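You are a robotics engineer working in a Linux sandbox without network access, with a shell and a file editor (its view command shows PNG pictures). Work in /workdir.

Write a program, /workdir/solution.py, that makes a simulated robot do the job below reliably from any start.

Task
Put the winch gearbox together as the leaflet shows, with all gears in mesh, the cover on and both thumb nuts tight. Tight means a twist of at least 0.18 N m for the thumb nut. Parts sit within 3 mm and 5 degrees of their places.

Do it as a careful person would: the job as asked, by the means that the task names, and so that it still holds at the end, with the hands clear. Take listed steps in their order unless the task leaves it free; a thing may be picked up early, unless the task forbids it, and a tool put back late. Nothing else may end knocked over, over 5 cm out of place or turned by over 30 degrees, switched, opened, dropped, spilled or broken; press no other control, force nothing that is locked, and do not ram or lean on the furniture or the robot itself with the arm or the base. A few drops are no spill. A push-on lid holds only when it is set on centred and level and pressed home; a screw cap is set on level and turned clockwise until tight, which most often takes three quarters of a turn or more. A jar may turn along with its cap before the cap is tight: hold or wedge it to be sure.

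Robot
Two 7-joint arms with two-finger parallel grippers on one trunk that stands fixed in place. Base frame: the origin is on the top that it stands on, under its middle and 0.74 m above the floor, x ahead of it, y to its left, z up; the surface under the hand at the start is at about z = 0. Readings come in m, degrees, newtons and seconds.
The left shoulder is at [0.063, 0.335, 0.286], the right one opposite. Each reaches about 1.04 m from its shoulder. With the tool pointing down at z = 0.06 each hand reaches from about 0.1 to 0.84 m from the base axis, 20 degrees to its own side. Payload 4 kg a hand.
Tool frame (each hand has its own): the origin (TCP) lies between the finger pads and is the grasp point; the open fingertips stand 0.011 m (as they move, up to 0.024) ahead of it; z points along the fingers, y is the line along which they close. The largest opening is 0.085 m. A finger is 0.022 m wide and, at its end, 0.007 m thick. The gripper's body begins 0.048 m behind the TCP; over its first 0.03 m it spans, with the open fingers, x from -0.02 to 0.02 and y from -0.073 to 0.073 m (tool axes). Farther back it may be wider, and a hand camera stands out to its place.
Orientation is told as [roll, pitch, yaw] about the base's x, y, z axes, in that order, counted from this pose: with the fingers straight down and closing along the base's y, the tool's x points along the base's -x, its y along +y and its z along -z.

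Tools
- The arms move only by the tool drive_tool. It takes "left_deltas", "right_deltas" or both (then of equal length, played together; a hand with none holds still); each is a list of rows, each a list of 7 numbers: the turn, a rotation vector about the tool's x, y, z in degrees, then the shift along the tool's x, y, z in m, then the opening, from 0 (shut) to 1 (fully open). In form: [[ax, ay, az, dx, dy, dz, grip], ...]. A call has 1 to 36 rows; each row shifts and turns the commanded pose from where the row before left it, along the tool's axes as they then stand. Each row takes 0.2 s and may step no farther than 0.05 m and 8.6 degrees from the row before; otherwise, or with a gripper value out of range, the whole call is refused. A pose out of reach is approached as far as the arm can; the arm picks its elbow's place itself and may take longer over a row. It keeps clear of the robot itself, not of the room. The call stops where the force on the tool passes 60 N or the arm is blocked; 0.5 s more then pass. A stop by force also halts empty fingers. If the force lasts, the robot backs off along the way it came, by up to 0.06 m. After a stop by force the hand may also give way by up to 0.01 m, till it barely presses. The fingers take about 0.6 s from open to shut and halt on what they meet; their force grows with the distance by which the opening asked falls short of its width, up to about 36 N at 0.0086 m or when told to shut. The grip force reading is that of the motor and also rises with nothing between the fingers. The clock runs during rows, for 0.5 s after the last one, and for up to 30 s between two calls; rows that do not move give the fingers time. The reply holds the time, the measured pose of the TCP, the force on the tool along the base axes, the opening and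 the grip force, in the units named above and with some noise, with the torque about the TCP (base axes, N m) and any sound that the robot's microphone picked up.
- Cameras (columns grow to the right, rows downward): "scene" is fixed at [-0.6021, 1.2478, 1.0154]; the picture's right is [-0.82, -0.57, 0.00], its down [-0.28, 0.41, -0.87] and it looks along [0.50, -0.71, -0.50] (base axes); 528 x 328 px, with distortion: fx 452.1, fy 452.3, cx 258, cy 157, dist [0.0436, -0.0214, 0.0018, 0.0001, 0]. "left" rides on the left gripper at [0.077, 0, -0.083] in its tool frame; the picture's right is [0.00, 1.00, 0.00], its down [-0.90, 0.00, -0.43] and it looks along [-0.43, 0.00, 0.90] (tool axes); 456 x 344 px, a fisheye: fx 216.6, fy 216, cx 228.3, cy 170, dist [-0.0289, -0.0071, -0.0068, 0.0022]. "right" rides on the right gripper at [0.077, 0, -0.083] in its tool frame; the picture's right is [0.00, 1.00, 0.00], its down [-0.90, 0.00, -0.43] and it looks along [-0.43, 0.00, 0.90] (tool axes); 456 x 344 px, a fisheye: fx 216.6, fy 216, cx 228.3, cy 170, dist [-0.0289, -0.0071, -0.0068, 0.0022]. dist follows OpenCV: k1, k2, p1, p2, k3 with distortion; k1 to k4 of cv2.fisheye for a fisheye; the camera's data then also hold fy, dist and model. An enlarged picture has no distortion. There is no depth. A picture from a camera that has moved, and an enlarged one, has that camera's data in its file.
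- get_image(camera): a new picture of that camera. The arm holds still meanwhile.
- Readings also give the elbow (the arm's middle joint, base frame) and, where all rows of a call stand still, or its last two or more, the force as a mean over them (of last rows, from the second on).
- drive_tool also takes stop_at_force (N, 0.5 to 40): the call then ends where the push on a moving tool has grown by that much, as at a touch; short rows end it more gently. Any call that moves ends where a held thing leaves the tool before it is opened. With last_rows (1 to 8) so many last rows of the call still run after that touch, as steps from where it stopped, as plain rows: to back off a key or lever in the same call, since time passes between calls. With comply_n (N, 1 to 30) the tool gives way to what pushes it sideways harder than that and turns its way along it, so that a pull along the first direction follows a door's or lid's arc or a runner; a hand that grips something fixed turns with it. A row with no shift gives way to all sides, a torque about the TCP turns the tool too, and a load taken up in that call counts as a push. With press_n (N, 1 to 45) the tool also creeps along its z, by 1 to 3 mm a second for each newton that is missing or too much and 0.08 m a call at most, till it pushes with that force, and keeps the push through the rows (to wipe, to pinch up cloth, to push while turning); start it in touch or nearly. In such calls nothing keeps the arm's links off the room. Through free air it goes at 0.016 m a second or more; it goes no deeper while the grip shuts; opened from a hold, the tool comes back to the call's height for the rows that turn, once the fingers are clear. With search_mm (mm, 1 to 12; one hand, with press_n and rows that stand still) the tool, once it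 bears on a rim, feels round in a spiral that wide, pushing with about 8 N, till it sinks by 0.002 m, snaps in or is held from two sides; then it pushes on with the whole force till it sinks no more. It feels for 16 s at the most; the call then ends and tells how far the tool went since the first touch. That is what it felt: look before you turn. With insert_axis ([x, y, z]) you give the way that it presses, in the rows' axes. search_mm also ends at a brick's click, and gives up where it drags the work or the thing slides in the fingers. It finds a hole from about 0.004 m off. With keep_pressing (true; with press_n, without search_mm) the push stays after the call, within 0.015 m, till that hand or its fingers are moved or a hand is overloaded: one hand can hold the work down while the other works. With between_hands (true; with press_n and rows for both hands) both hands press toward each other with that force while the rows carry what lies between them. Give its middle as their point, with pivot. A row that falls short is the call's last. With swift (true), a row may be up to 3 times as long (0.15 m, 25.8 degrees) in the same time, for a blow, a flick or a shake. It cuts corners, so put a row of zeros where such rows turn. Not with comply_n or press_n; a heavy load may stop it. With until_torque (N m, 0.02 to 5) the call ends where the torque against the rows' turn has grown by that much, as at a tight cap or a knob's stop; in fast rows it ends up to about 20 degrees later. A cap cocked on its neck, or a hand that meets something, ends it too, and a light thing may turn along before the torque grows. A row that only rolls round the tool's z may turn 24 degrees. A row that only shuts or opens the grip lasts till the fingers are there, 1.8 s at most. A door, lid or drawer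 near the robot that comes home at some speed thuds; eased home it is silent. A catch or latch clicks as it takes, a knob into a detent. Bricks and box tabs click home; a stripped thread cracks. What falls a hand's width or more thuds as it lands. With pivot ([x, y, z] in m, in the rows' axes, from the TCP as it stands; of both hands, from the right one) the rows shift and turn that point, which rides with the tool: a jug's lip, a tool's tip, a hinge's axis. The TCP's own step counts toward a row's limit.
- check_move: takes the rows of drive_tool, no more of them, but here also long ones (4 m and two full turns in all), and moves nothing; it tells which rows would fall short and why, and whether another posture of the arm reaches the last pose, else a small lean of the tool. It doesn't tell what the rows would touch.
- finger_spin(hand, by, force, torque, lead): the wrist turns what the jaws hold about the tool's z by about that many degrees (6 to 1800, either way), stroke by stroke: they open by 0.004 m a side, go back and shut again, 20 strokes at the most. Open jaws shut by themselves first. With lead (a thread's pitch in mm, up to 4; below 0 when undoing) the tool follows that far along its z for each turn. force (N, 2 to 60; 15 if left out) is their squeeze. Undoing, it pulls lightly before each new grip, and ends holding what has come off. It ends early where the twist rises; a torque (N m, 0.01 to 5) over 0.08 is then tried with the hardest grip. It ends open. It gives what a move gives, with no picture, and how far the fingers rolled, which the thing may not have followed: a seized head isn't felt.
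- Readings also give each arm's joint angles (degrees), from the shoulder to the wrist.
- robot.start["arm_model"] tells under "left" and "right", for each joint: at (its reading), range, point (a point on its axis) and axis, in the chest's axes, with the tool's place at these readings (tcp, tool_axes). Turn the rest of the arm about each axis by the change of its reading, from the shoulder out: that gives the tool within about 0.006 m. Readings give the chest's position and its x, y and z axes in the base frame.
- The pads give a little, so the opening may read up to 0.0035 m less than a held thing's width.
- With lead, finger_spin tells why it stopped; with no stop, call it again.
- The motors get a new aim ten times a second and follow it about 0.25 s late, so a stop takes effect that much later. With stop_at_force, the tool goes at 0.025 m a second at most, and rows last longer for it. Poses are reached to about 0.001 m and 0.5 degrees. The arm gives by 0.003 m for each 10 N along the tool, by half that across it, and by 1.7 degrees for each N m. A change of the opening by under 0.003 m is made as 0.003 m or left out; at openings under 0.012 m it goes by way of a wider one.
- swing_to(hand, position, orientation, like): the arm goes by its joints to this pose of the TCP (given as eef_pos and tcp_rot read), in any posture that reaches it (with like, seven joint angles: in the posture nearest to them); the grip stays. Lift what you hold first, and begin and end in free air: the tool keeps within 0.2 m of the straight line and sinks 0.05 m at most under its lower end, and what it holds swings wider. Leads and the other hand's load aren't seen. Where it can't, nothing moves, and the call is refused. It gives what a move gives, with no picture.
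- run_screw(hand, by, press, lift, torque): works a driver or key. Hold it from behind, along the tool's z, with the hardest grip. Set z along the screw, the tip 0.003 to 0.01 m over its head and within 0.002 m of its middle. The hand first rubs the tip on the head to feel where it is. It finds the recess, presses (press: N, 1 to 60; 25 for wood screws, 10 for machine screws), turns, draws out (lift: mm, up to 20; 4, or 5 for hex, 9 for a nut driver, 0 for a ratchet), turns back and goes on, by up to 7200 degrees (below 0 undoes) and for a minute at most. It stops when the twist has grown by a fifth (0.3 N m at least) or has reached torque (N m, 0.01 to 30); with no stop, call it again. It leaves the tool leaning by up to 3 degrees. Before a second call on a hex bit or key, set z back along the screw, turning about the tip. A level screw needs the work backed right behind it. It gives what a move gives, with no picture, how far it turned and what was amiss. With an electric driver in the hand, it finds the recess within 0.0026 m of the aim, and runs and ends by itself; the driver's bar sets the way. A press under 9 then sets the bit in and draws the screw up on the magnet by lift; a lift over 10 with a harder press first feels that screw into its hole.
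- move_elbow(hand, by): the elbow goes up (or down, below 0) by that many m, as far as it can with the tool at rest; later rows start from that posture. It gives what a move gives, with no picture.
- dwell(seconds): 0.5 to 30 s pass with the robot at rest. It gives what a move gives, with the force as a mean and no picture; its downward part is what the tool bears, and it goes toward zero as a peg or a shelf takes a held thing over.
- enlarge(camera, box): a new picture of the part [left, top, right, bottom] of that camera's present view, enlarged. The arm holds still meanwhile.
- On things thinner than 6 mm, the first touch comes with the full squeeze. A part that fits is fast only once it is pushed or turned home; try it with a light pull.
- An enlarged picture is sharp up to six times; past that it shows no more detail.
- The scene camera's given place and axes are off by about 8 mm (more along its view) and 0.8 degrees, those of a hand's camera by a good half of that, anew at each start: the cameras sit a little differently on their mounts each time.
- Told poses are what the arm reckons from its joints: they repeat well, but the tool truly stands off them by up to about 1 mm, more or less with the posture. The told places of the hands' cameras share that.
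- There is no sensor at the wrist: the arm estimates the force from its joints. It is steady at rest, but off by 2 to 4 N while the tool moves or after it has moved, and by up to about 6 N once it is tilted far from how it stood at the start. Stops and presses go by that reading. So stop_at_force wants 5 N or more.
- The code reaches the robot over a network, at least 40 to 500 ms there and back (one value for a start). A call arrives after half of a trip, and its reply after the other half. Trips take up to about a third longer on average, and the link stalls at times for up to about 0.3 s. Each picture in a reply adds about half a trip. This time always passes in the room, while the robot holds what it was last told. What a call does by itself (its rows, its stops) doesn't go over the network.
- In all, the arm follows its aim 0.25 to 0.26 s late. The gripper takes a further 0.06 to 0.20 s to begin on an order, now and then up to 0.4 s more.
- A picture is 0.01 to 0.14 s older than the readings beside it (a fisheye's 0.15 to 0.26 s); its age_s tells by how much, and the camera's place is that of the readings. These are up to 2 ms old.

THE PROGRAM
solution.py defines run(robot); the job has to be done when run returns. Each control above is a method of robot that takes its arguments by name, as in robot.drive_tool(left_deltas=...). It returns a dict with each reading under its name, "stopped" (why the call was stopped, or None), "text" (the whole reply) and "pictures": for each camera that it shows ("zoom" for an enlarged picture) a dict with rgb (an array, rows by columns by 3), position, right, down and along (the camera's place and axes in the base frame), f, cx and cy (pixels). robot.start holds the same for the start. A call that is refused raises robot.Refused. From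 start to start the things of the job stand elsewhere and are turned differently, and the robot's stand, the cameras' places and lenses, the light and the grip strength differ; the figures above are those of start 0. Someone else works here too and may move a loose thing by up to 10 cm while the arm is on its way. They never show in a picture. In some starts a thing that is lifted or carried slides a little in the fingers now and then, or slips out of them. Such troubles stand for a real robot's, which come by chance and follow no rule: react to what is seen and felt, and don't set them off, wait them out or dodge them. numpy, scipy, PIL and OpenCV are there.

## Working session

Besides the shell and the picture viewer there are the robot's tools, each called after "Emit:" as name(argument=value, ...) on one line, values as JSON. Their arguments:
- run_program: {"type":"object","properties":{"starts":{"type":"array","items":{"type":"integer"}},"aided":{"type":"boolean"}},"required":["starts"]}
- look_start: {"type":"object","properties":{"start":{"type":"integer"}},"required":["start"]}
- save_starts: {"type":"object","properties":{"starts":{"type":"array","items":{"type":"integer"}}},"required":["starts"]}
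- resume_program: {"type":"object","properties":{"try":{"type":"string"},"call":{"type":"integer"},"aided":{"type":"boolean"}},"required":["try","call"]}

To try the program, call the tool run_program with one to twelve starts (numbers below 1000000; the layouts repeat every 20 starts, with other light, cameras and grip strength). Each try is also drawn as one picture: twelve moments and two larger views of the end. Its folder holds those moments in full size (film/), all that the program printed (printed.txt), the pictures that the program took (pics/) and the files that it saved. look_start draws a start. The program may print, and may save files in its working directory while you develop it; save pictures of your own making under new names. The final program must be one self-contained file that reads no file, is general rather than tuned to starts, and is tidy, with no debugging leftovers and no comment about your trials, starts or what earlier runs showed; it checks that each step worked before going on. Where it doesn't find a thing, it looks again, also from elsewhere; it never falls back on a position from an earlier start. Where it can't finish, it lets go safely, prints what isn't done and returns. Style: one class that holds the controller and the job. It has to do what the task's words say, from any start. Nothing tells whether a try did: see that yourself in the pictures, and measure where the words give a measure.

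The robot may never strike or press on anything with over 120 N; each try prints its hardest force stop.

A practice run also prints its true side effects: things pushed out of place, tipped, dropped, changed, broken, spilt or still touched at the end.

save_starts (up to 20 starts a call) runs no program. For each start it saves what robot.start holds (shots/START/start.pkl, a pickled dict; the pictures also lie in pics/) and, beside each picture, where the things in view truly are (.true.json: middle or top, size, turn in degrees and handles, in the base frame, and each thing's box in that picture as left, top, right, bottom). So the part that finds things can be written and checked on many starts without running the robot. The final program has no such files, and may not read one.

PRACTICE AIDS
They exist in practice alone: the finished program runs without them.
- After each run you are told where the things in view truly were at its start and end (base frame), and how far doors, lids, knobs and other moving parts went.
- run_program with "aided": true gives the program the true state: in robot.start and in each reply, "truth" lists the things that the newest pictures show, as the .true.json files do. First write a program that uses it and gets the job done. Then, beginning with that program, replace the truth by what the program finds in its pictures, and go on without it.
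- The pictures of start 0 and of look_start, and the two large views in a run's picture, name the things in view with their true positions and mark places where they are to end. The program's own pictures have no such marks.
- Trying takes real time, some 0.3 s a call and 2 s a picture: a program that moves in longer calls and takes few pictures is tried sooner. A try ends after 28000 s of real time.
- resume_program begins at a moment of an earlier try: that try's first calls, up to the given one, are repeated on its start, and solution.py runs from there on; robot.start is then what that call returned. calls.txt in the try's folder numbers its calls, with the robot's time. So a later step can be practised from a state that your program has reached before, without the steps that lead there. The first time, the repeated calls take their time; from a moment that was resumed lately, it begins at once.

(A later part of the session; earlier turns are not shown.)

```bash
cd /workdir/runs; for r in 026_start138 026_start116; do grep -E "loose|survey|END|Trace|Error" $r/log.txt | cut -c1-150; done; python3 -c "
import cv2,numpy as np
a=[cv2.imread('026_start138/mosaic_%s.png'%h) for h in ('left','right')]
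print(a[0].shape)
cv2.imwrite('/workdir/tmp/m.png',cv2.resize(np.hstack(a),None,fx=0.6,fy=0.6,interpolation=cv2.INTER_AREA))"
```

```text
  42   69.0  246  loose ring[0.3100 0.0001 0.0147 h4.7 t0.3] s0.79 TRUE d[3.1, 0.1, 2.7] dyaw 3.6 tilt 0
  42   69.0  246  loose cover[0.2773 -0.4309 0.0137 h82.7 t0.4] s0.86 TRUE d[2.4, 1.2, 1.6] dyaw -0.3 tilt 0
  42   69.0  246  loose nut[0.0941 -0.1612 0.0002 h0.0 t7.3] s0.88 TRUE d[0.7, 1.5, -0.4] dyaw -136.0 tilt 180
  42   69.0  246  loose nut[0.0910 -0.4337 0.0001 h0.0 t2.9] s0.85 TRUE d[1.4, 0.5, -0.5] dyaw 77.0 tilt 0
  42   69.0  246  loose sun[0.1404 -0.2679 0.0117 h1.0 t1.8] s0.61 TRUE d[2.0, 1.1, -0.8] dyaw 0.0 tilt 0
  42   69.0  246  loose planet[0.3334 0.1745 0.0018 h14.0 t25.4] s0.52 TRUE d[-0.1, -1.7, -7.0] dyaw -5.0 tilt 26
  42   69.0  246  loose planet[0.2212 0.1742 0.0021 h22.1 t27.1] s0.51 TRUE d[-1.7, -1.7, -6.9] dyaw -1.9 tilt 27
  42   69.0  246  loose planet[0.1055 0.0592 0.0018 h18.5 t18.3] s0.51 TRUE d[-2.7, -1.5, -4.4] dyaw 1.5 tilt 17
  42   69.0  246  loose nut[0.1334 -0.6870 0.0009 h1.4 t23.8] s0.30 TRUE d[45.5, -255.2, -0.2] dyaw 78.4 tilt 0
  42   69.0  246  loose nut[0.3863 0.1663 0.0129 h-0.6 t25.0] s0.29 TRUE d[292.0, 325.1, 11.7] dyaw -136.6 tilt 180
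  42   69.0  246  loose nut[0.1466 0.2890 0.0010 h0.8 t24.6] s0.28 TRUE d[54.7, 448.6, -0.2] dyaw -135.2 tilt 180
  42   69.0  246  loose nut[0.1350 0.2430 0.0008 h0.7 t26.4] s0.27 TRUE d[43.3, 407.4, -0.5] dyaw -135.3 tilt 180
  42   69.0  246  loose nut[0.1101 -0.3616 0.0009 h1.0 t30.4] s0.21 TRUE d[22.5, 69.5, -0.6] dyaw 78.0 tilt 0
  42   69.0  246  loose nut[0.1096 -0.2942 0.0009 h-1.3 t28.9] s0.21 TRUE d[18.7, -130.4, -0.5] dyaw -137.3 tilt 180
  42   69.0  246  loose nut[0.2624 0.3264 0.0009 h-1.2 t32.5] s0.20 TRUE d[164.5, 487.3, -0.8] dyaw -137.2 tilt 180
  42   69.0  246  loose planet[0.1113 0.0815 0.0016 h8.2 t30.7] s0.19 TRUE d[12.7, 16.2, -5.8] dyaw -8.8 tilt 17
  42   69.0  246  loose nut[0.2720 0.2330 0.0009 h1.8 t34.0] s0.18 TRUE d[173.8, 394.7, -0.9] dyaw -134.2 tilt 180
  42   69.0  246  loose planet[0.2438 0.1859 -0.0000 h12.3 t3.8] s0.18 TRUE d[21.7, 3.8, -7.5] dyaw -11.7 tilt 27
  42   69.0  246  loose sun[0.1203 -0.3114 0.0017 h10.4 t30.8] s0.17 TRUE d[-14.7, -36.2, -12.7] dyaw 9.4 tilt 0
  42   69.0  246  loose sun[0.2915 0.2551 0.0016 h-0.3 t25.0] s0.17 TRUE d[155.7, 518.8, -12.2] dyaw -1.3 tilt 0
  42   69.0  246  loose sun[0.1170 -0.3368 0.0016 h21.0 t25.3] s0.16 TRUE d[-15.9, -70.4, -12.2] dyaw -10.0 tilt 0
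  42   69.0  246  loose sun[0.1634 0.2579 0.0016 h-0.2 t27.3] s0.16 TRUE d[28.4, 521.5, -12.4] dyaw -1.2 tilt 0
  42   69.0  246 > survey nut
  71   98.1  377  loose ring[0.3100 -0.0010 0.0156 h4.5 t0.2] s0.80 TRUE d[3.1, -1.0, 3.6] dyaw 3.4 tilt 0
  71   98.1  377  loose cover[0.2771 -0.4313 0.0136 h82.8 t0.5] s0.87 TRUE d[2.2, 0.7, 1.5] dyaw -0.2 tilt 0
  71   98.1  377  loose nut[0.0909 -0.4341 0.0001 h0.0 t3.6] s0.90 TRUE d[1.3, 0.1, -0.4] dyaw 77.0 tilt 0
  71   98.1  377  loose nut[0.0976 -0.1619 -0.0000 h-0.0 t4.4] s0.78 TRUE d[4.1, -0.1, -0.6] dyaw -136.0 tilt 180
  71   98.1  377  loose sun[0.1409 -0.2686 0.0117 h1.5 t2.7] s0.59 TRUE d[2.3, 0.5, -0.8] dyaw 0.5 tilt 0
  71   98.1  377  loose nut[0.1267 -0.3297 0.0053 h-4.1 t61.4] s0.56 TRUE d[30.2, 103.7, 0.9] dyaw 72.9 tilt 0
  71   98.1  377  loose planet[0.3342 0.1739 0.0018 h13.9 t24.4] s0.54 TRUE d[0.1, -2.5, -6.9] dyaw -5.1 tilt 26
  71   98.1  377  loose nut[0.2768 0.3204 0.0051 h7.0 t77.3] s0.53 TRUE d[175.5, 481.7, -1.3] dyaw -129.0 tilt 180
  71   98.1  377  loose planet[0.1053 0.0586 0.0019 h-5.4 t18.1] s0.52 TRUE d[-2.9, -1.9, -4.3] dyaw 1.6 tilt 17
  71   98.1  377  loose planet[0.2216 0.1735 0.0020 h21.0 t27.3] s0.51 TRUE d[-1.5, -2.4, -7.0] dyaw -3.0 tilt 27
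  71   98.1  377  loose nut[0.2852 0.2374 0.0052 h-4.4 t76.5] s0.42 TRUE d[184.0, 398.7, -1.0] dyaw -140.4 tilt 180
  71   98.1  377  loose nut[0.1650 0.2853 0.0106 h-24.2 t111.4] s0.40 TRUE d[77.9, 446.2, -0.1] dyaw -160.2 tilt 180
  71   98.1  377  loose nut[0.2246 -0.1127 0.0227 az-0.4 t51.0] s0.39 TRUE d[130.7, 55.1, 10.0] dyaw -136.3 tilt 180
  71   98.1  377  loose nut[0.1583 0.2527 0.0107 h17.7 t110.7] s0.39 TRUE d[71.1, 413.2, 0.0] dyaw -118.3 tilt 180
  71   98.1  377  loose nut[0.3585 -0.1036 0.0348 az0.2 t54.5] s0.36 TRUE d[264.4, 64.5, 22.5] dyaw -135.7 tilt 180
  71   98.1  377  loose nut[0.1539 0.3102 0.0053 h4.6 t76.9] s0.36 TRUE d[58.7, 465.0, -1.0] dyaw -131.4 tilt 180
  71   98.1  377  loose nut[0.1364 -0.7033 0.0108 az-0.0 t54.4] s0.34 TRUE d[46.4, -263.2, -1.5] dyaw 77.0 tilt 0
  71   98.1  377  loose nut[0.1099 -0.3699 0.0052 h0.6 t75.2] s0.33 TRUE d[15.2, 69.7, -0.9] dyaw 77.6 tilt 0
  71   98.1  377  loose nut[0.3079 -0.1490 0.0752 h1.1 t73.8] s0.31 TRUE d[214.7, 20.2, 69.3] dyaw -134.9 tilt 180
  71   98.1  377  loose nut[0.2922 -0.0536 0.0358 h2.3 t117.8] s0.29 TRUE d[199.9, 114.8, 24.3] dyaw -133.7 tilt 180
  71   98.1  377  loose nut[0.2803 -0.1030 0.0349 az28.2 t56.4] s0.29 TRUE d[185.5, 65.2, 22.7] dyaw -149.5 tilt 180
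  71   98.1  377  loose nut[0.0100 -0.0869 0.0108 h-21.4 t110.9] s0.28 TRUE d[-83.8, 68.1, 0.1] dyaw -157.4 tilt 180
  71   98.1  377  loose nut[0.3869 0.1685 0.0129 h-1.1 t27.0] s0.27 TRUE d[292.3, 327.1, 11.6] dyaw -137.1 tilt 180
  71   98.1  377  loose nut[0.1026 -0.3037 0.0108 h4.8 t116.6] s0.26 TRUE d[11.9, -135.9, -0.6] dyaw -131.2 tilt 180
  71   98.1  377  loose nut[0.2946 -0.3606 0.0329 h-2.0 t32.4] s0.26 TRUE d[202.4, 76.8, 31.2] dyaw 75.0 tilt 0
  71   98.1  377  loose nut[0.3247 -0.0547 0.0339 h-2.2 t116.6] s0.25 TRUE d[229.0, 113.8, 22.5] dyaw -138.2 tilt 180
  71   98.1  377  loose nut[0.1366 0.2395 0.0009 h-0.7 t29.3] s0.24 TRUE d[44.0, 404.8, -0.6] dyaw -136.7 tilt 180
  71   98.1  377  loose nut[0.3215 -0.2714 0.0292 h5.0 t75.3] s0.23 TRUE d[223.8, -103.2, 23.1] dyaw -131.0 tilt 180
  71   98.1  377  loose nut[0.0269 0.0449 0.0053 h-2.6 t65.8] s0.23 TRUE d[-73.4, 204.2, 0.3] dyaw -138.6 tilt 180
  71   98.1  377  loose nut[0.0101 -0.5540 0.0108 h21.3 t114.6] s0.22 TRUE d[-79.7, -113.2, -0.4] dyaw 98.3 tilt 0
  71   98.1  377  loose nut[0.2939 -0.2816 0.0359 h1.1 t27.9] s0.22 TRUE d[200.3, -116.1, 34.5] dyaw -134.9 tilt 180
  71   98.1  377  loose nut[0.2774 -0.4995 0.0339 h-0.7 t24.4] s0.22 TRUE d[184.4, -66.5, 32.7] dyaw 76.3 tilt 0
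  71   98.1  377  loose sun[0.1421 0.2856 0.0016 h0.4 t24.2] s0.21 TRUE d[9.6, 555.4, -12.1] dyaw -0.6 tilt 0
  71   98.1  377  loose nut[0.2224 -0.7031 0.0108 az1.4 t55.2] s0.20 TRUE d[132.1, -263.0, -1.5] dyaw 81.6 tilt 0
  71   98.1  377  loose nut[0.3010 0.0541 0.0359 az3.3 t57.5] s0.20 TRUE d[207.7, 209.8, 23.9] dyaw -126.7 tilt 180
  71   98.1  377  loose nut[0.2820 -0.2384 0.0452 h-3.3 t76.6] s0.20 TRUE d[189.6, -69.3, 38.9] dyaw -139.3 tilt 180
  71   98.1  377  loose sun[0.1380 0.2595 0.0016 h-2.1 t29.4] s0.19 TRUE d[3.6, 522.9, -12.7] dyaw -3.1 tilt 0
  71   98.1  377  loose planet[0.2429 0.1846 0.0001 h5.6 t6.8] s0.19 TRUE d[21.5, 2.7, -7.5] dyaw 5.6 tilt 27
  71   98.1  377  loose planet[0.1111 0.0813 0.0015 h4.7 t30.1] s0.19 TRUE d[12.6, 16.3, -5.8] dyaw 11.7 tilt 17
  71   98.1  377  loose nut[0.2498 0.3354 0.0009 h0.0 t24.2] s0.19 TRUE d[155.8, 494.4, -0.3] dyaw -136.0 tilt 180
  71   98.1  377  loose nut[0.5468 -0.0384 0.0108 az-1.5 t58.4] s0.17 TRUE d[453.1, 130.0, -1.2] dyaw -140.4 tilt 180
  71   98.1  377  loose nut[0.2944 -0.2052 0.0499 h1.8 t23.7] s0.17 TRUE d[200.4, -40.2, 48.7] dyaw -134.2 tilt 180
  71   98.1  377  loose nut[0.2797 -0.1599 0.0450 h0.7 t30.7] s0.17 TRUE d[183.9, -1.3, 43.4] dyaw -135.3 tilt 180
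  71   98.1  377  loose sun[0.1167 -0.3471 0.0016 h23.9 t29.8] s0.17 TRUE d[-16.3, -82.6, -12.7] dyaw -7.1 tilt 0
  71   98.1  377  loose nut[0.0063 0.0383 0.0109 h3.7 t115.2] s0.17 TRUE d[-86.1, 206.8, -0.3] dyaw -132.3 tilt 180
  71   98.1  377  loose nut[0.3371 -0.2026 0.0568 h-5.8 t116.7] s0.16 TRUE d[241.7, -34.1, 45.4] dyaw -141.8 tilt 180
  71   98.1  377 END real 378 s cpu 27 s mem 237 MB {'drive_tool': 240, 'swing_to': 13, 'enlarge': 92}
  46   86.7  293  loose ring[0.2902 0.0546 0.0138 h2.3 t0.3] s0.80 TRUE d[2.2, -3.4, 1.8] dyaw 3.7 tilt 0
  46   86.7  293  loose cover[0.2888 -0.4190 0.0140 h103.2 t0.8] s0.86 TRUE d[1.9, -1.8, 1.9] dyaw 0.2 tilt 0
  46   86.7  293  loose nut[0.1612 -0.3387 0.0130 h-0.7 t10.6] s0.82 TRUE d[1.0, -2.6, 0.4] dyaw -121.7 tilt 0
  46   86.7  293  loose nut[0.1606 -0.2623 0.0128 h-0.2 t6.9] s0.80 TRUE d[1.7, -1.2, 0.3] dyaw -162.2 tilt 0
  46   86.7  293  loose sun[0.0942 -0.2262 -0.0003 h9.9 t1.5] s0.62 TRUE d[1.8, -2.1, -0.8] dyaw -0.1 tilt 0
  46   86.7  293  loose planet[0.1249 -0.0984 0.0006 h6.4 t0.4] s0.56 TRUE d[-4.0, 1.7, -11.9] dyaw 0.4 tilt 0
  46   86.7  293  loose planet[0.2650 0.1965 0.0120 h-0.4 t0.8] s0.53 TRUE d[1.0, -1.3, -0.5] dyaw -0.4 tilt 0
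  46   86.7  293  loose planet[0.3723 0.1711 0.0119 h19.6 t1.4] s0.53 TRUE d[1.2, -1.6, -0.6] dyaw -3.4 tilt 0
  46   86.7  293  loose nut[0.1280 0.2881 0.0008 h-0.4 t30.6] s0.19 TRUE d[-29.1, 546.8, -12.7] dyaw -162.4 tilt 0
  46   86.7  293  loose nut[0.1644 0.2855 0.0009 h0.7 t23.2] s0.17 TRUE d[3.0, 549.1, -12.2] dyaw -161.3 tilt 0
  46   86.7  293 > survey nut
  76  115.1  413  loose ring[0.2904 0.0535 0.0132 h2.4 t1.0] s0.81 TRUE d[2.4, -4.3, 1.2] dyaw 3.9 tilt 0
  76  115.1  413  loose cover[0.2889 -0.4193 0.0148 h103.2 t0.9] s0.86 TRUE d[1.9, -2.0, 2.7] dyaw 0.2 tilt 0
  76  115.1  413  loose nut[0.1608 -0.2644 0.0118 h0.0 t0.2] s0.87 TRUE d[1.8, -2.4, -0.7] dyaw -162.0 tilt 0
  76  115.1  413  loose nut[0.1611 -0.3372 0.0121 h-0.0 t6.4] s0.77 TRUE d[0.9, -2.4, -0.4] dyaw -121.0 tilt 0
  76  115.1  413  loose planet[0.1254 -0.0980 0.0005 h6.3 t0.2] s0.53 TRUE d[-3.6, 2.0, -12.0] dyaw 0.3 tilt 0
  76  115.1  413  loose sun[0.0937 -0.2265 -0.0002 h9.9 t0.4] s0.52 TRUE d[1.8, -2.4, -0.7] dyaw -0.1 tilt 0
  76  115.1  413  loose planet[0.2647 0.1959 0.0120 h-0.4 t1.0] s0.51 TRUE d[0.6, -1.9, -0.5] dyaw -0.4 tilt 0
  76  115.1  413  loose planet[0.3721 0.1705 0.0119 h19.6 t1.4] s0.50 TRUE d[0.9, -2.2, -0.6] dyaw -3.4 tilt 0
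  76  115.1  413  loose nut[0.4556 -0.3492 0.0050 h-6.5 t85.6] s0.49 TRUE d[293.5, -21.6, -14.4] dyaw -127.5 tilt 0
  76  115.1  413  loose nut[0.1649 0.3305 0.0107 h-1.6 t111.2] s0.47 TRUE d[12.8, 591.3, -12.0] dyaw -163.6 tilt 0
  76  115.1  413  loose nut[0.2862 0.2847 0.0052 h-4.3 t77.7] s0.46 TRUE d[119.9, 545.9, -13.2] dyaw -166.3 tilt 0
  76  115.1  413  loose nut[0.1128 -0.2409 0.0009 h-0.6 t32.1] s0.34 TRUE d[-49.0, 23.9, -12.7] dyaw -162.6 tilt 0
  76  115.1  413  loose nut[0.1337 -0.1390 0.0172 h1.8 t63.4] s0.33 TRUE d[-32.0, 123.2, 0.6] dyaw -160.2 tilt 0
  76  115.1  413  loose nut[0.2546 0.0115 0.0358 h-5.4 t116.3] s0.30 TRUE d[99.6, 278.9, 12.5] dyaw -167.4 tilt 0
  76  115.1  413  loose nut[0.3222 -0.2209 0.0292 h-0.5 t71.4] s0.28 TRUE d[160.5, 47.7, 11.6] dyaw -162.5 tilt 0
  76  115.1  413  loose nut[0.2947 -0.0023 0.0308 h7.3 t115.3] s0.28 TRUE d[135.1, 266.4, 7.6] dyaw -154.7 tilt 0
  76  115.1  413  loose nut[0.3160 0.0923 0.0338 h-2.1 t115.6] s0.27 TRUE d[154.9, 347.9, 10.6] dyaw -164.1 tilt 0
  76  115.1  413  loose nut[0.3584 -0.2681 0.0292 h-5.3 t77.4] s0.27 TRUE d[199.4, 1.2, 10.9] dyaw -167.3 tilt 0
  76  115.1  413  loose nut[0.2830 -0.0910 0.0668 h-5.2 t114.4] s0.26 TRUE d[125.5, 164.3, 43.7] dyaw -167.2 tilt 0
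  76  115.1  413  loose nut[0.2286 -0.0552 0.0349 az-0.6 t55.4] s0.25 TRUE d[69.7, 213.0, 10.6] dyaw -163.6 tilt 0
  76  115.1  413  loose nut[0.3128 -0.4839 0.0349 h-1.1 t23.7] s0.25 TRUE d[149.7, -151.0, 21.8] dyaw -122.1 tilt 0
  76  115.1  413  loose nut[0.3586 -0.0555 0.0348 az1.2 t55.3] s0.23 TRUE d[199.3, 212.6, 10.5] dyaw -158.4 tilt 0
  76  115.1  413  loose nut[0.2448 0.0770 0.0358 h-3.4 t118.8] s0.23 TRUE d[91.7, 336.1, 12.1] dyaw -165.4 tilt 0
  76  115.1  413  loose nut[0.3086 -0.1678 0.0582 h-1.5 t82.7] s0.22 TRUE d[142.3, 93.0, 39.1] dyaw -163.5 tilt 0
  76  115.1  413  loose nut[0.4338 -0.2651 0.0052 h-3.2 t75.4] s0.22 TRUE d[282.0, -3.2, -12.9] dyaw -165.2 tilt 0
  76  115.1  413  loose nut[0.2930 -0.2343 0.0592 h-1.8 t72.6] s0.21 TRUE d[133.4, 34.9, 41.5] dyaw -163.8 tilt 0
  76  115.1  413  loose nut[0.3386 -0.1441 0.0583 h2.9 t76.6] s0.20 TRUE d[186.3, 120.9, 40.0] dyaw -159.1 tilt 0
  76  115.1  413  loose nut[0.2850 -0.1859 0.0568 h-4.2 t111.4] s0.19 TRUE d[122.5, 82.2, 34.1] dyaw -166.2 tilt 0
  76  115.1  413  loose nut[0.0035 0.0482 0.0109 h0.1 t113.6] s0.18 TRUE d[-148.7, 311.2, -12.1] dyaw -161.9 tilt 0
  76  115.1  413  loose nut[0.3164 -0.0736 0.0443 h-2.8 t72.7] s0.16 TRUE d[150.3, 189.4, 26.5] dyaw -164.8 tilt 0
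  76  115.1  413 END real 413 s cpu 21 s mem 237 MB {'drive_tool': 214, 'swing_to': 106, 'enlarge': 71}
(914, 1229, 3)
```

View /workdir/tmp/m.png

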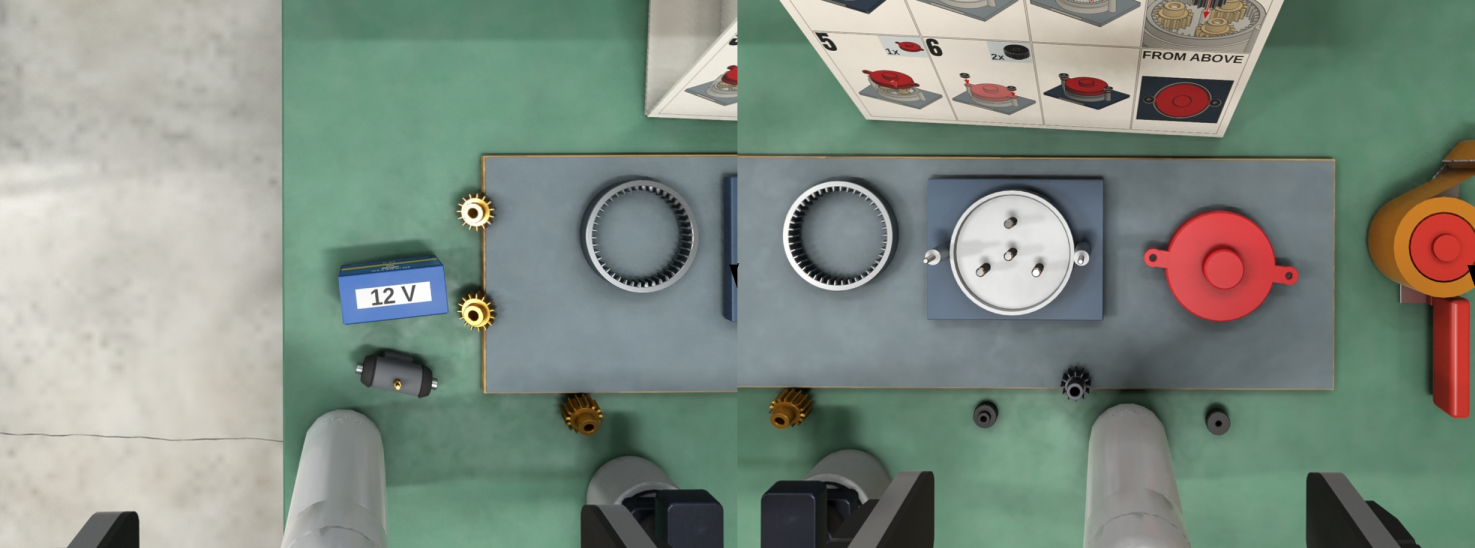

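```bash
cd /workdir; cp src/main.py solution.py; cp src/main.py src/main_v6.py; python3 -m pyflakes solution.py 2>&1 | head; python3 -c "import solution; print('ok')"; awk 'length>122' solution.py | wc -l; grep -n -E "open\(|print\(|import " solution.py; md5sum solution.py
```

```text
python3.13: No module named pyflakes
ok
1
7:import heapq
8:from contextlib import suppress
9:from itertools import product
10:from types import SimpleNamespace as Record
12:import cv2
13:import numpy as np
240:            print(f'Stopped: {trouble}. Not done: {", ".join(seat.name for seat in todo)}.')
03aa128af2e590603a3562b72a3df479  solution.py
```

Emit:
run_program(starts=[200,201,202,203,204,205,206,207,208,209,210,211])

```text
start 200: the program ran to its end; ended at 897 s after 416 calls; force stops 0; side effects: none; picture: runs/027_start200/film.png
truly, at the start (base frame, m): ring gear middle [0.387, 0.142, 0.02], turned -95.0 degrees; sun gear middle [0.184, -0.072, 0.026], turned 75.0 degrees; planet gear middle [0.383, 0.308, 0.026], turned 56.0 degrees; planet gear middle [0.307, 0.315, 0.026], turned -145.0 degrees; planet gear middle [0.223, 0.206, 0.026], turned -38.0 degrees; gear cover middle [0.352, -0.285, 0.029], turned -72.0 degrees; thumb nut middle [0.152, -0.276, 0.008], turned -47.0 degrees; thumb nut middle [0.168, 0.002, 0.012], turned 90.0 degrees; winch leaflet middle [0.575, -0.106, 0.133], turned -88.0 degrees; winch gear case middle [0.342, -0.05, 0.051], turned -90.0 degrees; winch board middle [0.312, -0.05, 0.006], turned -90.0 degrees; ignition coil box middle [0.302, 0.425, 0.028], turned -84.0 degrees; brake cylinder middle [0.202, 0.42, 0.023], turned -102.0 degrees
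truly, at the end (base frame, m): ring gear middle [0.341, -0.05, 0.048], turned -131.0 degrees; planet gear middle [0.325, -0.02, 0.054], turned 161.0 degrees; planet gear middle [0.376, -0.05, 0.054], turned -150.0 degrees; planet gear middle [0.325, -0.079, 0.054], turned 43.0 degrees; gear cover middle [0.342, -0.049, 0.074], turned -90.0 degrees; thumb nut middle [0.342, 0.028, 0.083], turned -12.0 degrees; thumb nut middle [0.342, -0.126, 0.083], turned -82.0 degrees; red tape gun middle [0.315, -0.525, 0.029], turned 0.0 degrees; ignition coil box middle [0.302, 0.425, 0.028], turned -84.0 degrees; brake cylinder middle [0.202, 0.42, 0.023], turned -102.0 degrees

start 201: the program ran to its end; ended at 916 s after 465 calls; force stops 0; side effects: none; picture: runs/027_start201/film.png
truly, at the start (base frame, m): ring gear middle [0.357, 0.1, 0.02], turned -76.0 degrees; sun gear middle [0.183, -0.007, 0.026], turned 172.0 degrees; planet gear middle [0.393, 0.243, 0.026], turned -179.0 degrees; planet gear middle [0.251, 0.25, 0.026], turned -31.0 degrees; planet gear middle [0.201, 0.176, 0.026], turned 95.0 degrees; gear cover middle [0.365, -0.41, 0.029], turned -175.0 degrees; thumb nut middle [0.163, -0.15, 0.008], turned -63.0 degrees; thumb nut middle [0.181, -0.223, 0.02], turned 168.0 degrees; winch leaflet middle [0.572, -0.077, 0.133], turned -89.0 degrees; winch gear case middle [0.342, -0.1, 0.051], turned -90.0 degrees; winch board middle [0.312, -0.1, 0.006], turned -90.0 degrees; ignition coil box middle [0.302, 0.375, 0.028], turned -84.0 degrees; disc sander plug middle [0.8, 0.042, 0.2], turned 180.0 degrees; brake cylinder middle [0.202, 0.37, 0.023], turned -102.0 degrees
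truly, at the end (base frame, m): ring gear middle [0.343, -0.1, 0.048], turned -72.0 degrees; sun gear middle [0.342, -0.1, 0.054], turned -167.0 degrees; planet gear middle [0.326, -0.129, 0.054], turned 39.0 degrees; planet gear middle [0.326, -0.071, 0.054], turned -59.0 degrees; planet gear middle [0.376, -0.1, 0.054], turned 38.0 degrees; gear cover middle [0.342, -0.099, 0.074], turned -90.0 degrees; thumb nut middle [0.342, -0.023, 0.083], turned -134.0 degrees; thumb nut middle [0.342, -0.177, 0.083], turned 162.0 degrees; red tape gun middle [0.315, -0.575, 0.029], turned 0.0 degrees; ignition coil box middle [0.302, 0.375, 0.028], turned -84.0 degrees; brake cylinder middle [0.202, 0.37, 0.023], turned -102.0 degrees

start 202: the program ran to its end; ended at 854 s after 382 calls; force stops 0; side effects: none; picture: runs/027_start202/film.png
truly, at the start (base frame, m): ring gear middle [0.357, 0.15, 0.02], turned -76.0 degrees; sun gear middle [0.163, -0.063, 0.02], turned 147.0 degrees; planet gear middle [0.314, 0.303, 0.026], turned 171.0 degrees; planet gear middle [0.242, 0.304, 0.026], turned -162.0 degrees; planet gear middle [0.167, 0.138, 0.022], turned 39.0 degrees; gear cover middle [0.335, -0.342, 0.029], turned -94.0 degrees; thumb nut middle [0.183, -0.387, 0.02], turned 104.0 degrees; thumb nut middle [0.221, -0.145, 0.02], turned -131.0 degrees; winch leaflet middle [0.569, -0.132, 0.133], turned -89.0 degrees; winch gear case middle [0.342, -0.05, 0.051], turned -90.0 degrees; winch board middle [0.312, -0.05, 0.006], turned -90.0 degrees; ignition coil box middle [0.302, 0.425, 0.028], turned -84.0 degrees; disc sander plug middle [0.8, 0.092, 0.2], turned 180.0 degrees; brake cylinder middle [0.202, 0.42, 0.023], turned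 -102.0 degrees; disc sander cord middle [0.847, 0.124, 0.148]
truly, at the end (base frame, m): ring gear middle [0.341, -0.05, 0.048], turned -92.0 degrees; sun gear middle [0.342, -0.05, 0.054], turned 111.0 degrees; planet gear middle [0.376, -0.05, 0.054], turned 151.0 degrees; planet gear middle [0.325, -0.02, 0.054], turned 151.0 degrees; planet gear middle [0.325, -0.079, 0.054], turned -42.0 degrees; gear cover middle [0.343, -0.049, 0.074], turned -90.0 degrees; thumb nut middle [0.342, -0.127, 0.083], turned 71.0 degrees; thumb nut middle [0.342, 0.027, 0.083], turned -154.0 degrees; red tape gun middle [0.315, -0.525, 0.029], turned 0.0 degrees; ignition coil box middle [0.302, 0.425, 0.028], turned -84.0 degrees; brake cylinder middle [0.202, 0.42, 0.023], turned -102.0 degrees

start 203: the program ran to its end; ended at 1272 s after 677 calls; force stops 0; side effects: none; picture: runs/027_start203/film.png
truly, at the start (base frame, m): ring gear middle [0.357, 0.15, 0.02], turned -76.0 degrees; sun gear middle [0.164, 0.02, 0.02], turned 59.0 degrees; planet gear middle [0.445, 0.287, 0.026], turned 135.0 degrees; planet gear middle [0.31, 0.286, 0.026], turned -42.0 degrees; planet gear middle [0.197, 0.119, 0.026], turned 102.0 degrees; gear cover middle [0.352, -0.285, 0.029], turned -72.0 degrees; thumb nut middle [0.187, -0.351, 0.02], turned -98.0 degrees; thumb nut middle [0.139, -0.255, 0.008], turned 98.0 degrees; winch leaflet middle [0.566, -0.048, 0.133], turned -89.0 degrees; winch gear case middle [0.342, -0.05, 0.051], turned -90.0 degrees; ignition coil box middle [0.302, 0.425, 0.028], turned -84.0 degrees; winch board middle [0.312, -0.05, 0.006], turned -90.0 degrees; brake cylinder middle [0.202, 0.42, 0.023], turned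 -102.0 degrees; disc sander plug middle [0.8, 0.092, 0.2], turned 180.0 degrees; disc sander cord middle [0.847, 0.124, 0.148]
truly, at the end (base frame, m): ring gear middle [0.342, -0.05, 0.048], turned -102.0 degrees; sun gear middle [0.341, -0.05, 0.054], turned 147.0 degrees; planet gear middle [0.325, -0.079, 0.054], turned 147.0 degrees; planet gear middle [0.376, -0.05, 0.054], turned -46.0 degrees; planet gear middle [0.325, -0.021, 0.054], turned 99.0 degrees; gear cover middle [0.342, -0.05, 0.074], turned -90.0 degrees; thumb nut middle [0.341, -0.127, 0.083], turned -39.0 degrees; thumb nut middle [0.341, 0.027, 0.083], turned 51.0 degrees; red tape gun middle [0.315, -0.525, 0.029], turned 0.0 degrees; ignition coil box middle [0.302, 0.425, 0.028], turned -84.0 degrees; brake cylinder middle [0.202, 0.42, 0.023], turned -102.0 degrees

start 204: the program ran to its end; ended at 812 s after 406 calls; force stops 0; side effects: none; picture: runs/027_start204/film.png
truly, at the start (base frame, m): ring gear middle [0.357, 0.05, 0.02], turned -76.0 degrees; sun gear middle [0.197, -0.266, 0.026], turned 88.0 degrees; planet gear middle [0.437, 0.183, 0.026], turned 119.0 degrees; planet gear middle [0.365, 0.205, 0.026], turned 84.0 degrees; planet gear middle [0.165, 0.153, 0.021], turned 71.0 degrees; gear cover middle [0.334, -0.404, 0.029], turned -77.0 degrees; thumb nut middle [0.222, -0.21, 0.02], turned 12.0 degrees; thumb nut middle [0.132, -0.42, 0.008], turned 162.0 degrees; winch gear case middle [0.342, -0.15, 0.051], turned -90.0 degrees; winch leaflet middle [0.576, -0.202, 0.133], turned -88.0 degrees; winch board middle [0.312, -0.15, 0.006], turned -90.0 degrees; ignition coil box middle [0.302, 0.325, 0.028], turned -84.0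 degrees; brake cylinder middle [0.202, 0.32, 0.023], turned -102.0 degrees; disc sander plug middle [0.8, -0.008, 0.2], turned 180.0 degrees
truly, at the end (base frame, m): ring gear middle [0.342, -0.151, 0.048], turned -100.0 degrees; sun gear middle [0.342, -0.15, 0.054], turned 141.0 degrees; planet gear middle [0.325, -0.121, 0.054], turned 79.0 degrees; planet gear middle [0.376, -0.15, 0.054], turned 57.0 degrees; planet gear middle [0.325, -0.18, 0.054], turned -16.0 degrees; gear cover middle [0.342, -0.15, 0.074], turned -90.0 degrees; thumb nut middle [0.342, -0.228, 0.083], turned -43.0 degrees; thumb nut middle [0.342, -0.074, 0.083], turned -60.0 degrees; red tape gun middle [0.315, -0.625, 0.029], turned 0.0 degrees; ignition coil box middle [0.302, 0.325, 0.028], turned -84.0 degrees; brake cylinder middle [0.202, 0.32, 0.023], turned -102.0 degrees

start 205: the program ran to its end; ended at 804 s after 463 calls; force stops 0; side effects: none; picture: runs/027_start205/film.png
truly, at the start (base frame, m): ring gear middle [0.368, 0.158, 0.02], turned -40.0 degrees; sun gear middle [0.134, -0.182, 0.014], turned 178.0 degrees; planet gear middle [0.413, 0.319, 0.026], turned -150.0 degrees; planet gear middle [0.311, 0.313, 0.026], turned -6.0 degrees; planet gear middle [0.203, -0.009, 0.026], turned -55.0 degrees; gear cover middle [0.342, -0.277, 0.029], turned -31.0 degrees; thumb nut middle [0.133, -0.244, 0.008], turned -63.0 degrees; thumb nut middle [0.178, -0.325, 0.02], turned -140.0 degrees; winch leaflet middle [0.574, -0.043, 0.133], turned -90.0 degrees; winch gear case middle [0.342, -0.05, 0.051], turned -90.0 degrees; winch board middle [0.312, -0.05, 0.006], turned -90.0 degrees; ignition coil box middle [0.302, 0.425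, 0.028], turned -84.0 degrees; brake cylinder middle [0.202, 0.42, 0.023], turned -102.0 degrees; disc sander plug middle [0.8, 0.092, 0.2], turned 180.0 degrees
truly, at the end (base frame, m): ring gear middle [0.343, -0.05, 0.048], turned -28.0 degrees; sun gear middle [0.342, -0.05, 0.054], turned -113.0 degrees; planet gear middle [0.325, -0.08, 0.054], turned 43.0 degrees; planet gear middle [0.376, -0.051, 0.054], turned -30.0 degrees; planet gear middle [0.325, -0.021, 0.054], turned -29.0 degrees; gear cover middle [0.342, -0.05, 0.074], turned -90.0 degrees; thumb nut middle [0.342, 0.027, 0.083], turned -111.0 degrees; thumb nut middle [0.342, -0.127, 0.083], turned -117.0 degrees; red tape gun middle [0.315, -0.525, 0.029], turned 0.0 degrees; ignition coil box middle [0.302, 0.425, 0.028], turned -84.0 degrees; brake cylinder middle [0.202, 0.42, 0.023], turned -102.0 degrees

start 206: the program ran to its end; ended at 905 s after 540 calls; force stops 0; side effects: none; picture: runs/027_start206/film.png
truly, at the start (base frame, m): ring gear middle [0.357, 0.2, 0.02], turned -76.0 degrees; sun gear middle [0.191, 0.231, 0.026], turned -21.0 degrees; planet gear middle [0.291, 0.384, 0.021], turned -97.0 degrees; planet gear middle [0.369, 0.337, 0.026], turned -131.0 degrees; planet gear middle [0.221, 0.076, 0.026], turned -2.0 degrees; gear cover middle [0.35, -0.293, 0.029], turned -3.0 degrees; thumb nut middle [0.128, -0.172, 0.008], turned 163.0 degrees; thumb nut middle [0.192, -0.023, 0.02], turned -109.0 degrees; winch gear case middle [0.342, 0.0, 0.051], turned -90.0 degrees; winch leaflet middle [0.576, 0.033, 0.133], turned -93.0 degrees; winch board middle [0.312, 0.0, 0.006], turned -90.0 degrees; ignition coil box middle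 [0.302, 0.475, 0.028], turned -84.0 degrees; brake cylinder middle [0.202, 0.47, 0.023], turned -102.0 degrees; disc sander cord middle [0.847, 0.174, 0.148]
truly, at the end (base frame, m): ring gear middle [0.343, -0.001, 0.048], turned -98.0 degrees; sun gear middle [0.343, -0.001, 0.054], turned -18.0 degrees; planet gear middle [0.325, -0.03, 0.054], turned 159.0 degrees; planet gear middle [0.377, 0.0, 0.054], turned -179.0 degrees; planet gear middle [0.326, 0.029, 0.054], turned -9.0 degrees; gear cover middle [0.343, 0.0, 0.074], turned -90.0 degrees; thumb nut middle [0.343, -0.077, 0.083], turned 180.0 degrees; thumb nut middle [0.343, 0.077, 0.083], turned -104.0 degrees; red tape gun middle [0.315, -0.475, 0.029], turned 0.0 degrees; ignition coil box middle [0.303, 0.475, 0.028], turned -82.0 degrees; brake cylinder middle [0.202, 0.47, 0.023], turned -102.0 degrees

start 207: the program ran to its end; ended at 962 s after 428 calls; force stops 0; side effects: none; picture: runs/027_start207/film.png
truly, at the start (base frame, m): ring gear middle [0.357, 0.1, 0.02], turned -76.0 degrees; sun gear middle [0.196, 0.018, 0.026], turned 38.0 degrees; planet gear middle [0.427, 0.234, 0.026], turned -31.0 degrees; planet gear middle [0.348, 0.269, 0.026], turned -71.0 degrees; planet gear middle [0.21, 0.209, 0.026], turned -13.0 degrees; gear cover middle [0.334, -0.341, 0.029], turned -95.0 degrees; thumb nut middle [0.154, -0.349, 0.008], turned 43.0 degrees; thumb nut middle [0.205, -0.189, 0.02], turned 90.0 degrees; winch leaflet middle [0.562, -0.089, 0.133], turned -91.0 degrees; winch gear case middle [0.342, -0.1, 0.051], turned -90.0 degrees; winch board middle [0.312, -0.1, 0.006], turned -90.0 degrees; ignition coil box middle [0.302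, 0.375, 0.028], turned -84.0 degrees; disc sander plug middle [0.8, 0.042, 0.2], turned 180.0 degrees
truly, at the end (base frame, m): ring gear middle [0.341, -0.1, 0.048], turned -123.0 degrees; sun gear middle [0.341, -0.1, 0.054], turned -48.0 degrees; planet gear middle [0.324, -0.13, 0.054], turned -9.0 degrees; planet gear middle [0.375, -0.1, 0.054], turned -105.0 degrees; planet gear middle [0.324, -0.071, 0.054], turned -58.0 degrees; gear cover middle [0.342, -0.101, 0.074], turned -90.0 degrees; thumb nut middle [0.341, -0.177, 0.083], turned 76.0 degrees; thumb nut middle [0.341, -0.023, 0.083], turned 70.0 degrees; red tape gun middle [0.315, -0.575, 0.029], turned 0.0 degrees; ignition coil box middle [0.302, 0.375, 0.028], turned -84.0 degrees; brake cylinder middle [0.202, 0.37, 0.023], turned -102.0 degrees

start 208: the program ran to its end; ended at 880 s after 452 calls; force stops 0; side effects: none; picture: runs/027_start208/film.png
truly, at the start (base frame, m): ring gear middle [0.357, 0.15, 0.02], turned -76.0 degrees; sun gear middle [0.214, -0.146, 0.026], turned -43.0 degrees; planet gear middle [0.265, 0.294, 0.026], turned 100.0 degrees; planet gear middle [0.402, 0.33, 0.022], turned -99.0 degrees; planet gear middle [0.188, 0.123, 0.026], turned -3.0 degrees; gear cover middle [0.356, -0.356, 0.029], turned -177.0 degrees; thumb nut middle [0.148, -0.259, 0.008], turned 167.0 degrees; thumb nut middle [0.194, -0.353, 0.02], turned 101.0 degrees; winch leaflet middle [0.576, -0.042, 0.133], turned -87.0 degrees; winch gear case middle [0.342, -0.05, 0.051], turned -90.0 degrees; winch board middle [0.312, -0.05, 0.006], turned -90.0 degrees; ignition coil box middle [0.302, 0.425, 0.028], turned -84.0 degrees; disc sander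 switch middle [0.925, 0.366, 0.161], turned to -0.0 degrees (shut 0.0, open 50.0); brake cylinder middle [0.202, 0.42, 0.023], turned -102.0 degrees
truly, at the end (base frame, m): ring gear middle [0.341, -0.05, 0.048], turned -113.0 degrees; planet gear middle [0.325, -0.021, 0.054], turned 66.0 degrees; planet gear middle [0.324, -0.08, 0.054], turned -176.0 degrees; planet gear middle [0.375, -0.05, 0.054], turned -100.0 degrees; gear cover middle [0.342, -0.05, 0.074], turned -90.0 degrees; thumb nut middle [0.341, -0.127, 0.083], turned 165.0 degrees; thumb nut middle [0.342, 0.027, 0.083], turned 129.0 degrees; red tape gun middle [0.315, -0.525, 0.029], turned 0.0 degrees; ignition coil box middle [0.302, 0.425, 0.028], turned -84.0 degrees; brake cylinder middle [0.202, 0.42, 0.023], turned -102.0 degrees
truly, parts that move: disc sander switch turns from 0 (shut) to 50 (open) degrees: -0 at the start, -0 to -0 on the way, -0 at the end

start 209: the program ran to its end; ended at 896 s after 403 calls; force stops 0; side effects: none; picture: runs/027_start209/film.png
truly, at the start (base frame, m): ring gear middle [0.336, 0.043, 0.02], turned 90.0 degrees; sun gear middle [0.222, -0.113, 0.026], turned -90.0 degrees; planet gear middle [0.458, 0.187, 0.022], turned -49.0 degrees; planet gear middle [0.328, 0.153, 0.026], turned 155.0 degrees; planet gear middle [0.159, 0.112, 0.02], turned 114.0 degrees; gear cover middle [0.245, -0.434, 0.029], turned 2.0 degrees; thumb nut middle [0.129, -0.23, 0.008], turned -103.0 degrees; thumb nut middle [0.153, -0.275, 0.008], turned -109.0 degrees; winch leaflet middle [0.576, -0.197, 0.133], turned -87.0 degrees; winch gear case middle [0.342, -0.15, 0.051], turned -90.0 degrees; winch board middle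 [0.312, -0.15, 0.006], turned -90.0 degrees; ignition coil box middle [0.302, 0.325, 0.028], turned -84.0 degrees; disc sander plug middle [0.8, -0.008, 0.2], turned 180.0 degrees; cordless polisher middle [0.9, -0.251, 0.294], turned -180.0 degrees; brake cylinder middle [0.202, 0.32, 0.023], turned -102.0 degrees; battery pack middle [0.9, -0.25, 0.172], turned -180.0 degrees
truly, at the end (base frame, m): ring gear middle [0.342, -0.15, 0.048], turned 62.0 degrees; sun gear middle [0.342, -0.15, 0.054], turned -71.0 degrees; planet gear middle [0.325, -0.18, 0.054], turned -65.0 degrees; planet gear middle [0.375, -0.15, 0.054], turned 150.0 degrees; planet gear middle [0.325, -0.121, 0.054], turned 56.0 degrees; gear cover middle [0.342, -0.15, 0.074], turned 90.0 degrees; thumb nut middle [0.341, -0.227, 0.083], turned 133.0 degrees; thumb nut middle [0.341, -0.073, 0.083], turned -116.0 degrees; red tape gun middle [0.315, -0.625, 0.029], turned 0.0 degrees; ignition coil box middle [0.302, 0.325, 0.028], turned -84.0 degrees; brake cylinder middle [0.202, 0.32, 0.023], turned -102.0 degrees

start 210: the program ran to its end; ended at 787 s after 420 calls; force stops 0; side effects: none; picture: runs/027_start210/film.png
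truly, at the start (base frame, m): ring gear middle [0.357, 0.05, 0.02], turned -76.0 degrees; sun gear middle [0.151, -0.268, 0.014], turned -54.0 degrees; planet gear middle [0.399, 0.2, 0.026], turned -13.0 degrees; planet gear middle [0.264, 0.2, 0.026], turned 111.0 degrees; planet gear middle [0.182, 0.097, 0.026], turned -33.0 degrees; gear cover middle [0.352, -0.385, 0.029], turned -72.0 degrees; thumb nut middle [0.167, 0.016, 0.012], turned -79.0 degrees; thumb nut middle [0.216, -0.435, 0.02], turned 178.0 degrees; winch gear case middle [0.342, -0.15, 0.051], turned -90.0 degrees; winch leaflet middle [0.579, -0.156, 0.133], turned -89.0 degrees; winch board middle [0.312, -0.15, 0.006], turned -90.0 degrees; ignition coil box middle [0.302, 0.325, 0.028], turned -84.0 degrees; brake cylinder middle [0.202, 0.32, 0.023], turned -102.0 degrees; disc sander plug middle [0.8, -0.008, 0.2], turned 180.0 degrees
truly, at the end (base frame, m): ring gear middle [0.342, -0.15, 0.048], turned -99.0 degrees; sun gear middle [0.341, -0.149, 0.054], turned -134.0 degrees; planet gear middle [0.375, -0.149, 0.054], turned -160.0 degrees; planet gear middle [0.325, -0.12, 0.054], turned -110.0 degrees; planet gear middle [0.325, -0.179, 0.054], turned -35.0 degrees; gear cover middle [0.343, -0.149, 0.074], turned -90.0 degrees; thumb nut middle [0.341, -0.226, 0.083], turned 129.0 degrees; thumb nut middle [0.342, -0.072, 0.083], turned -143.0 degrees; red tape gun middle [0.315, -0.625, 0.029], turned 0.0 degrees; ignition coil box middle [0.302, 0.325, 0.028], turned -84.0 degrees; brake cylinder middle [0.202, 0.32, 0.023], turned -102.0 degrees

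start 211: the program ran to its end; ended at 954 s after 478 calls; force stops 0; side effects: none; picture: runs/027_start211/film.png
truly, at the start (base frame, m): ring gear middle [0.307, 0.2, 0.02], turned -76.0 degrees; sun gear middle [0.128, 0.075, 0.026], turned 131.0 degrees; planet gear middle [0.279, 0.344, 0.026], turned 41.0 degrees; planet gear middle [0.192, 0.366, 0.026], turned -111.0 degrees; planet gear middle [0.117, 0.201, 0.022], turned 153.0 degrees; gear cover middle [0.256, -0.232, 0.029], turned 99.0 degrees; thumb nut middle [0.172, -0.018, 0.02], turned 24.0 degrees; thumb nut middle [0.096, -0.158, 0.008], turned 101.0 degrees; winch leaflet middle [0.515, -0.032, 0.133], turned -89.0 degrees; winch gear case middle [0.292, 0.0, 0.051], turned -90.0 degrees; ignition coil box middle [0.252, 0.475, 0.028], turned -84.0 degrees; winch board middle [0.262, 0.0, 0.006], turned -90.0 degrees; brake cylinder middle [0.152, 0.47, 0.023], turned -102.0 degrees; disc sander plug middle [0.75, 0.142, 0.2], turned 180.0 degrees
truly, at the end (base frame, m): ring gear middle [0.292, 0.0, 0.048], turned -110.0 degrees; planet gear middle [0.326, 0.0, 0.054], turned -93.0 degrees; planet gear middle [0.275, 0.03, 0.054], turned -140.0 degrees; planet gear middle [0.276, -0.029, 0.054], turned -163.0 degrees; gear cover middle [0.293, 0.0, 0.074], turned 90.0 degrees; thumb nut middle [0.292, 0.077, 0.083], turned 22.0 degrees; thumb nut middle [0.292, -0.077, 0.083], turned 148.0 degrees; red tape gun middle [0.265, -0.475, 0.029], turned 0.0 degrees; ignition coil box middle [0.252, 0.475, 0.028], turned -84.0 degrees; brake cylinder middle [0.152, 0.47, 0.023], turned -102.0 degrees
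```

```bash
cd /workdir/runs; for r in 027_*; do echo "$r: $(cat $r/printed.txt | head -3 | cut -c1-200)"; done; ls 027_start200 027_start200/film; ls 027_start200/pics | wc -l; ls 027_start200/pics | head; tail -30 027_start200/calls.txt | cut -c1-220
```

```text
027_start200: 
027_start201: 
027_start202: 
027_start203: 
027_start204: 
027_start205: 
027_start206: 
027_start207: 
027_start208: 
027_start209: 
027_start210: 
027_start211: 
027_start200:
calls.txt
film
film.png
pics
printed.txt
solution.py

027_start200/film:
00_0s.png
01_41s.png
02_70s.png
03_113s.png
04_146s.png
05_207s.png
06_263s.png
07_369s.png
08_462s.png
09_647s.png
10_763s.png
11_897s.png
332
000_left.json
000_left.png
000_right.json
000_right.png
000_scene.json
000_scene.png
011_zoom.json
011_zoom.png
012_zoom.json
012_zoom.png
387 758.0 s drive_tool
388 763.2 s drive_tool
389 765.1 s drive_tool
390 768.7 s drive_tool
391 773.2 s drive_tool
392 774.6 s drive_tool
393 775.9 s drive_tool
394 779.3 s drive_tool
395 783.9 s drive_tool
396 785.0 s drive_tool
397 788.6 s drive_tool
398 793.6 s drive_tool
399 795.0 s drive_tool
400 797.0 s drive_tool
401 801.5 s drive_tool
402 805.8 s drive_tool
403 807.2 s drive_tool
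404 835.1 s finger_spin
405 847.8 s finger_spin
406 875.0 s finger_spin
407 878.2 s drive_tool
408 879.5 s drive_tool
409 884.3 s drive_tool
410 886.0 s drive_tool
411 887.4 s drive_tool
412 889.3 s drive_tool
413 889.5 s enlarge
414 890.0 s enlarge
415 893.9 s drive_tool
416 897.3 s swing_to
```

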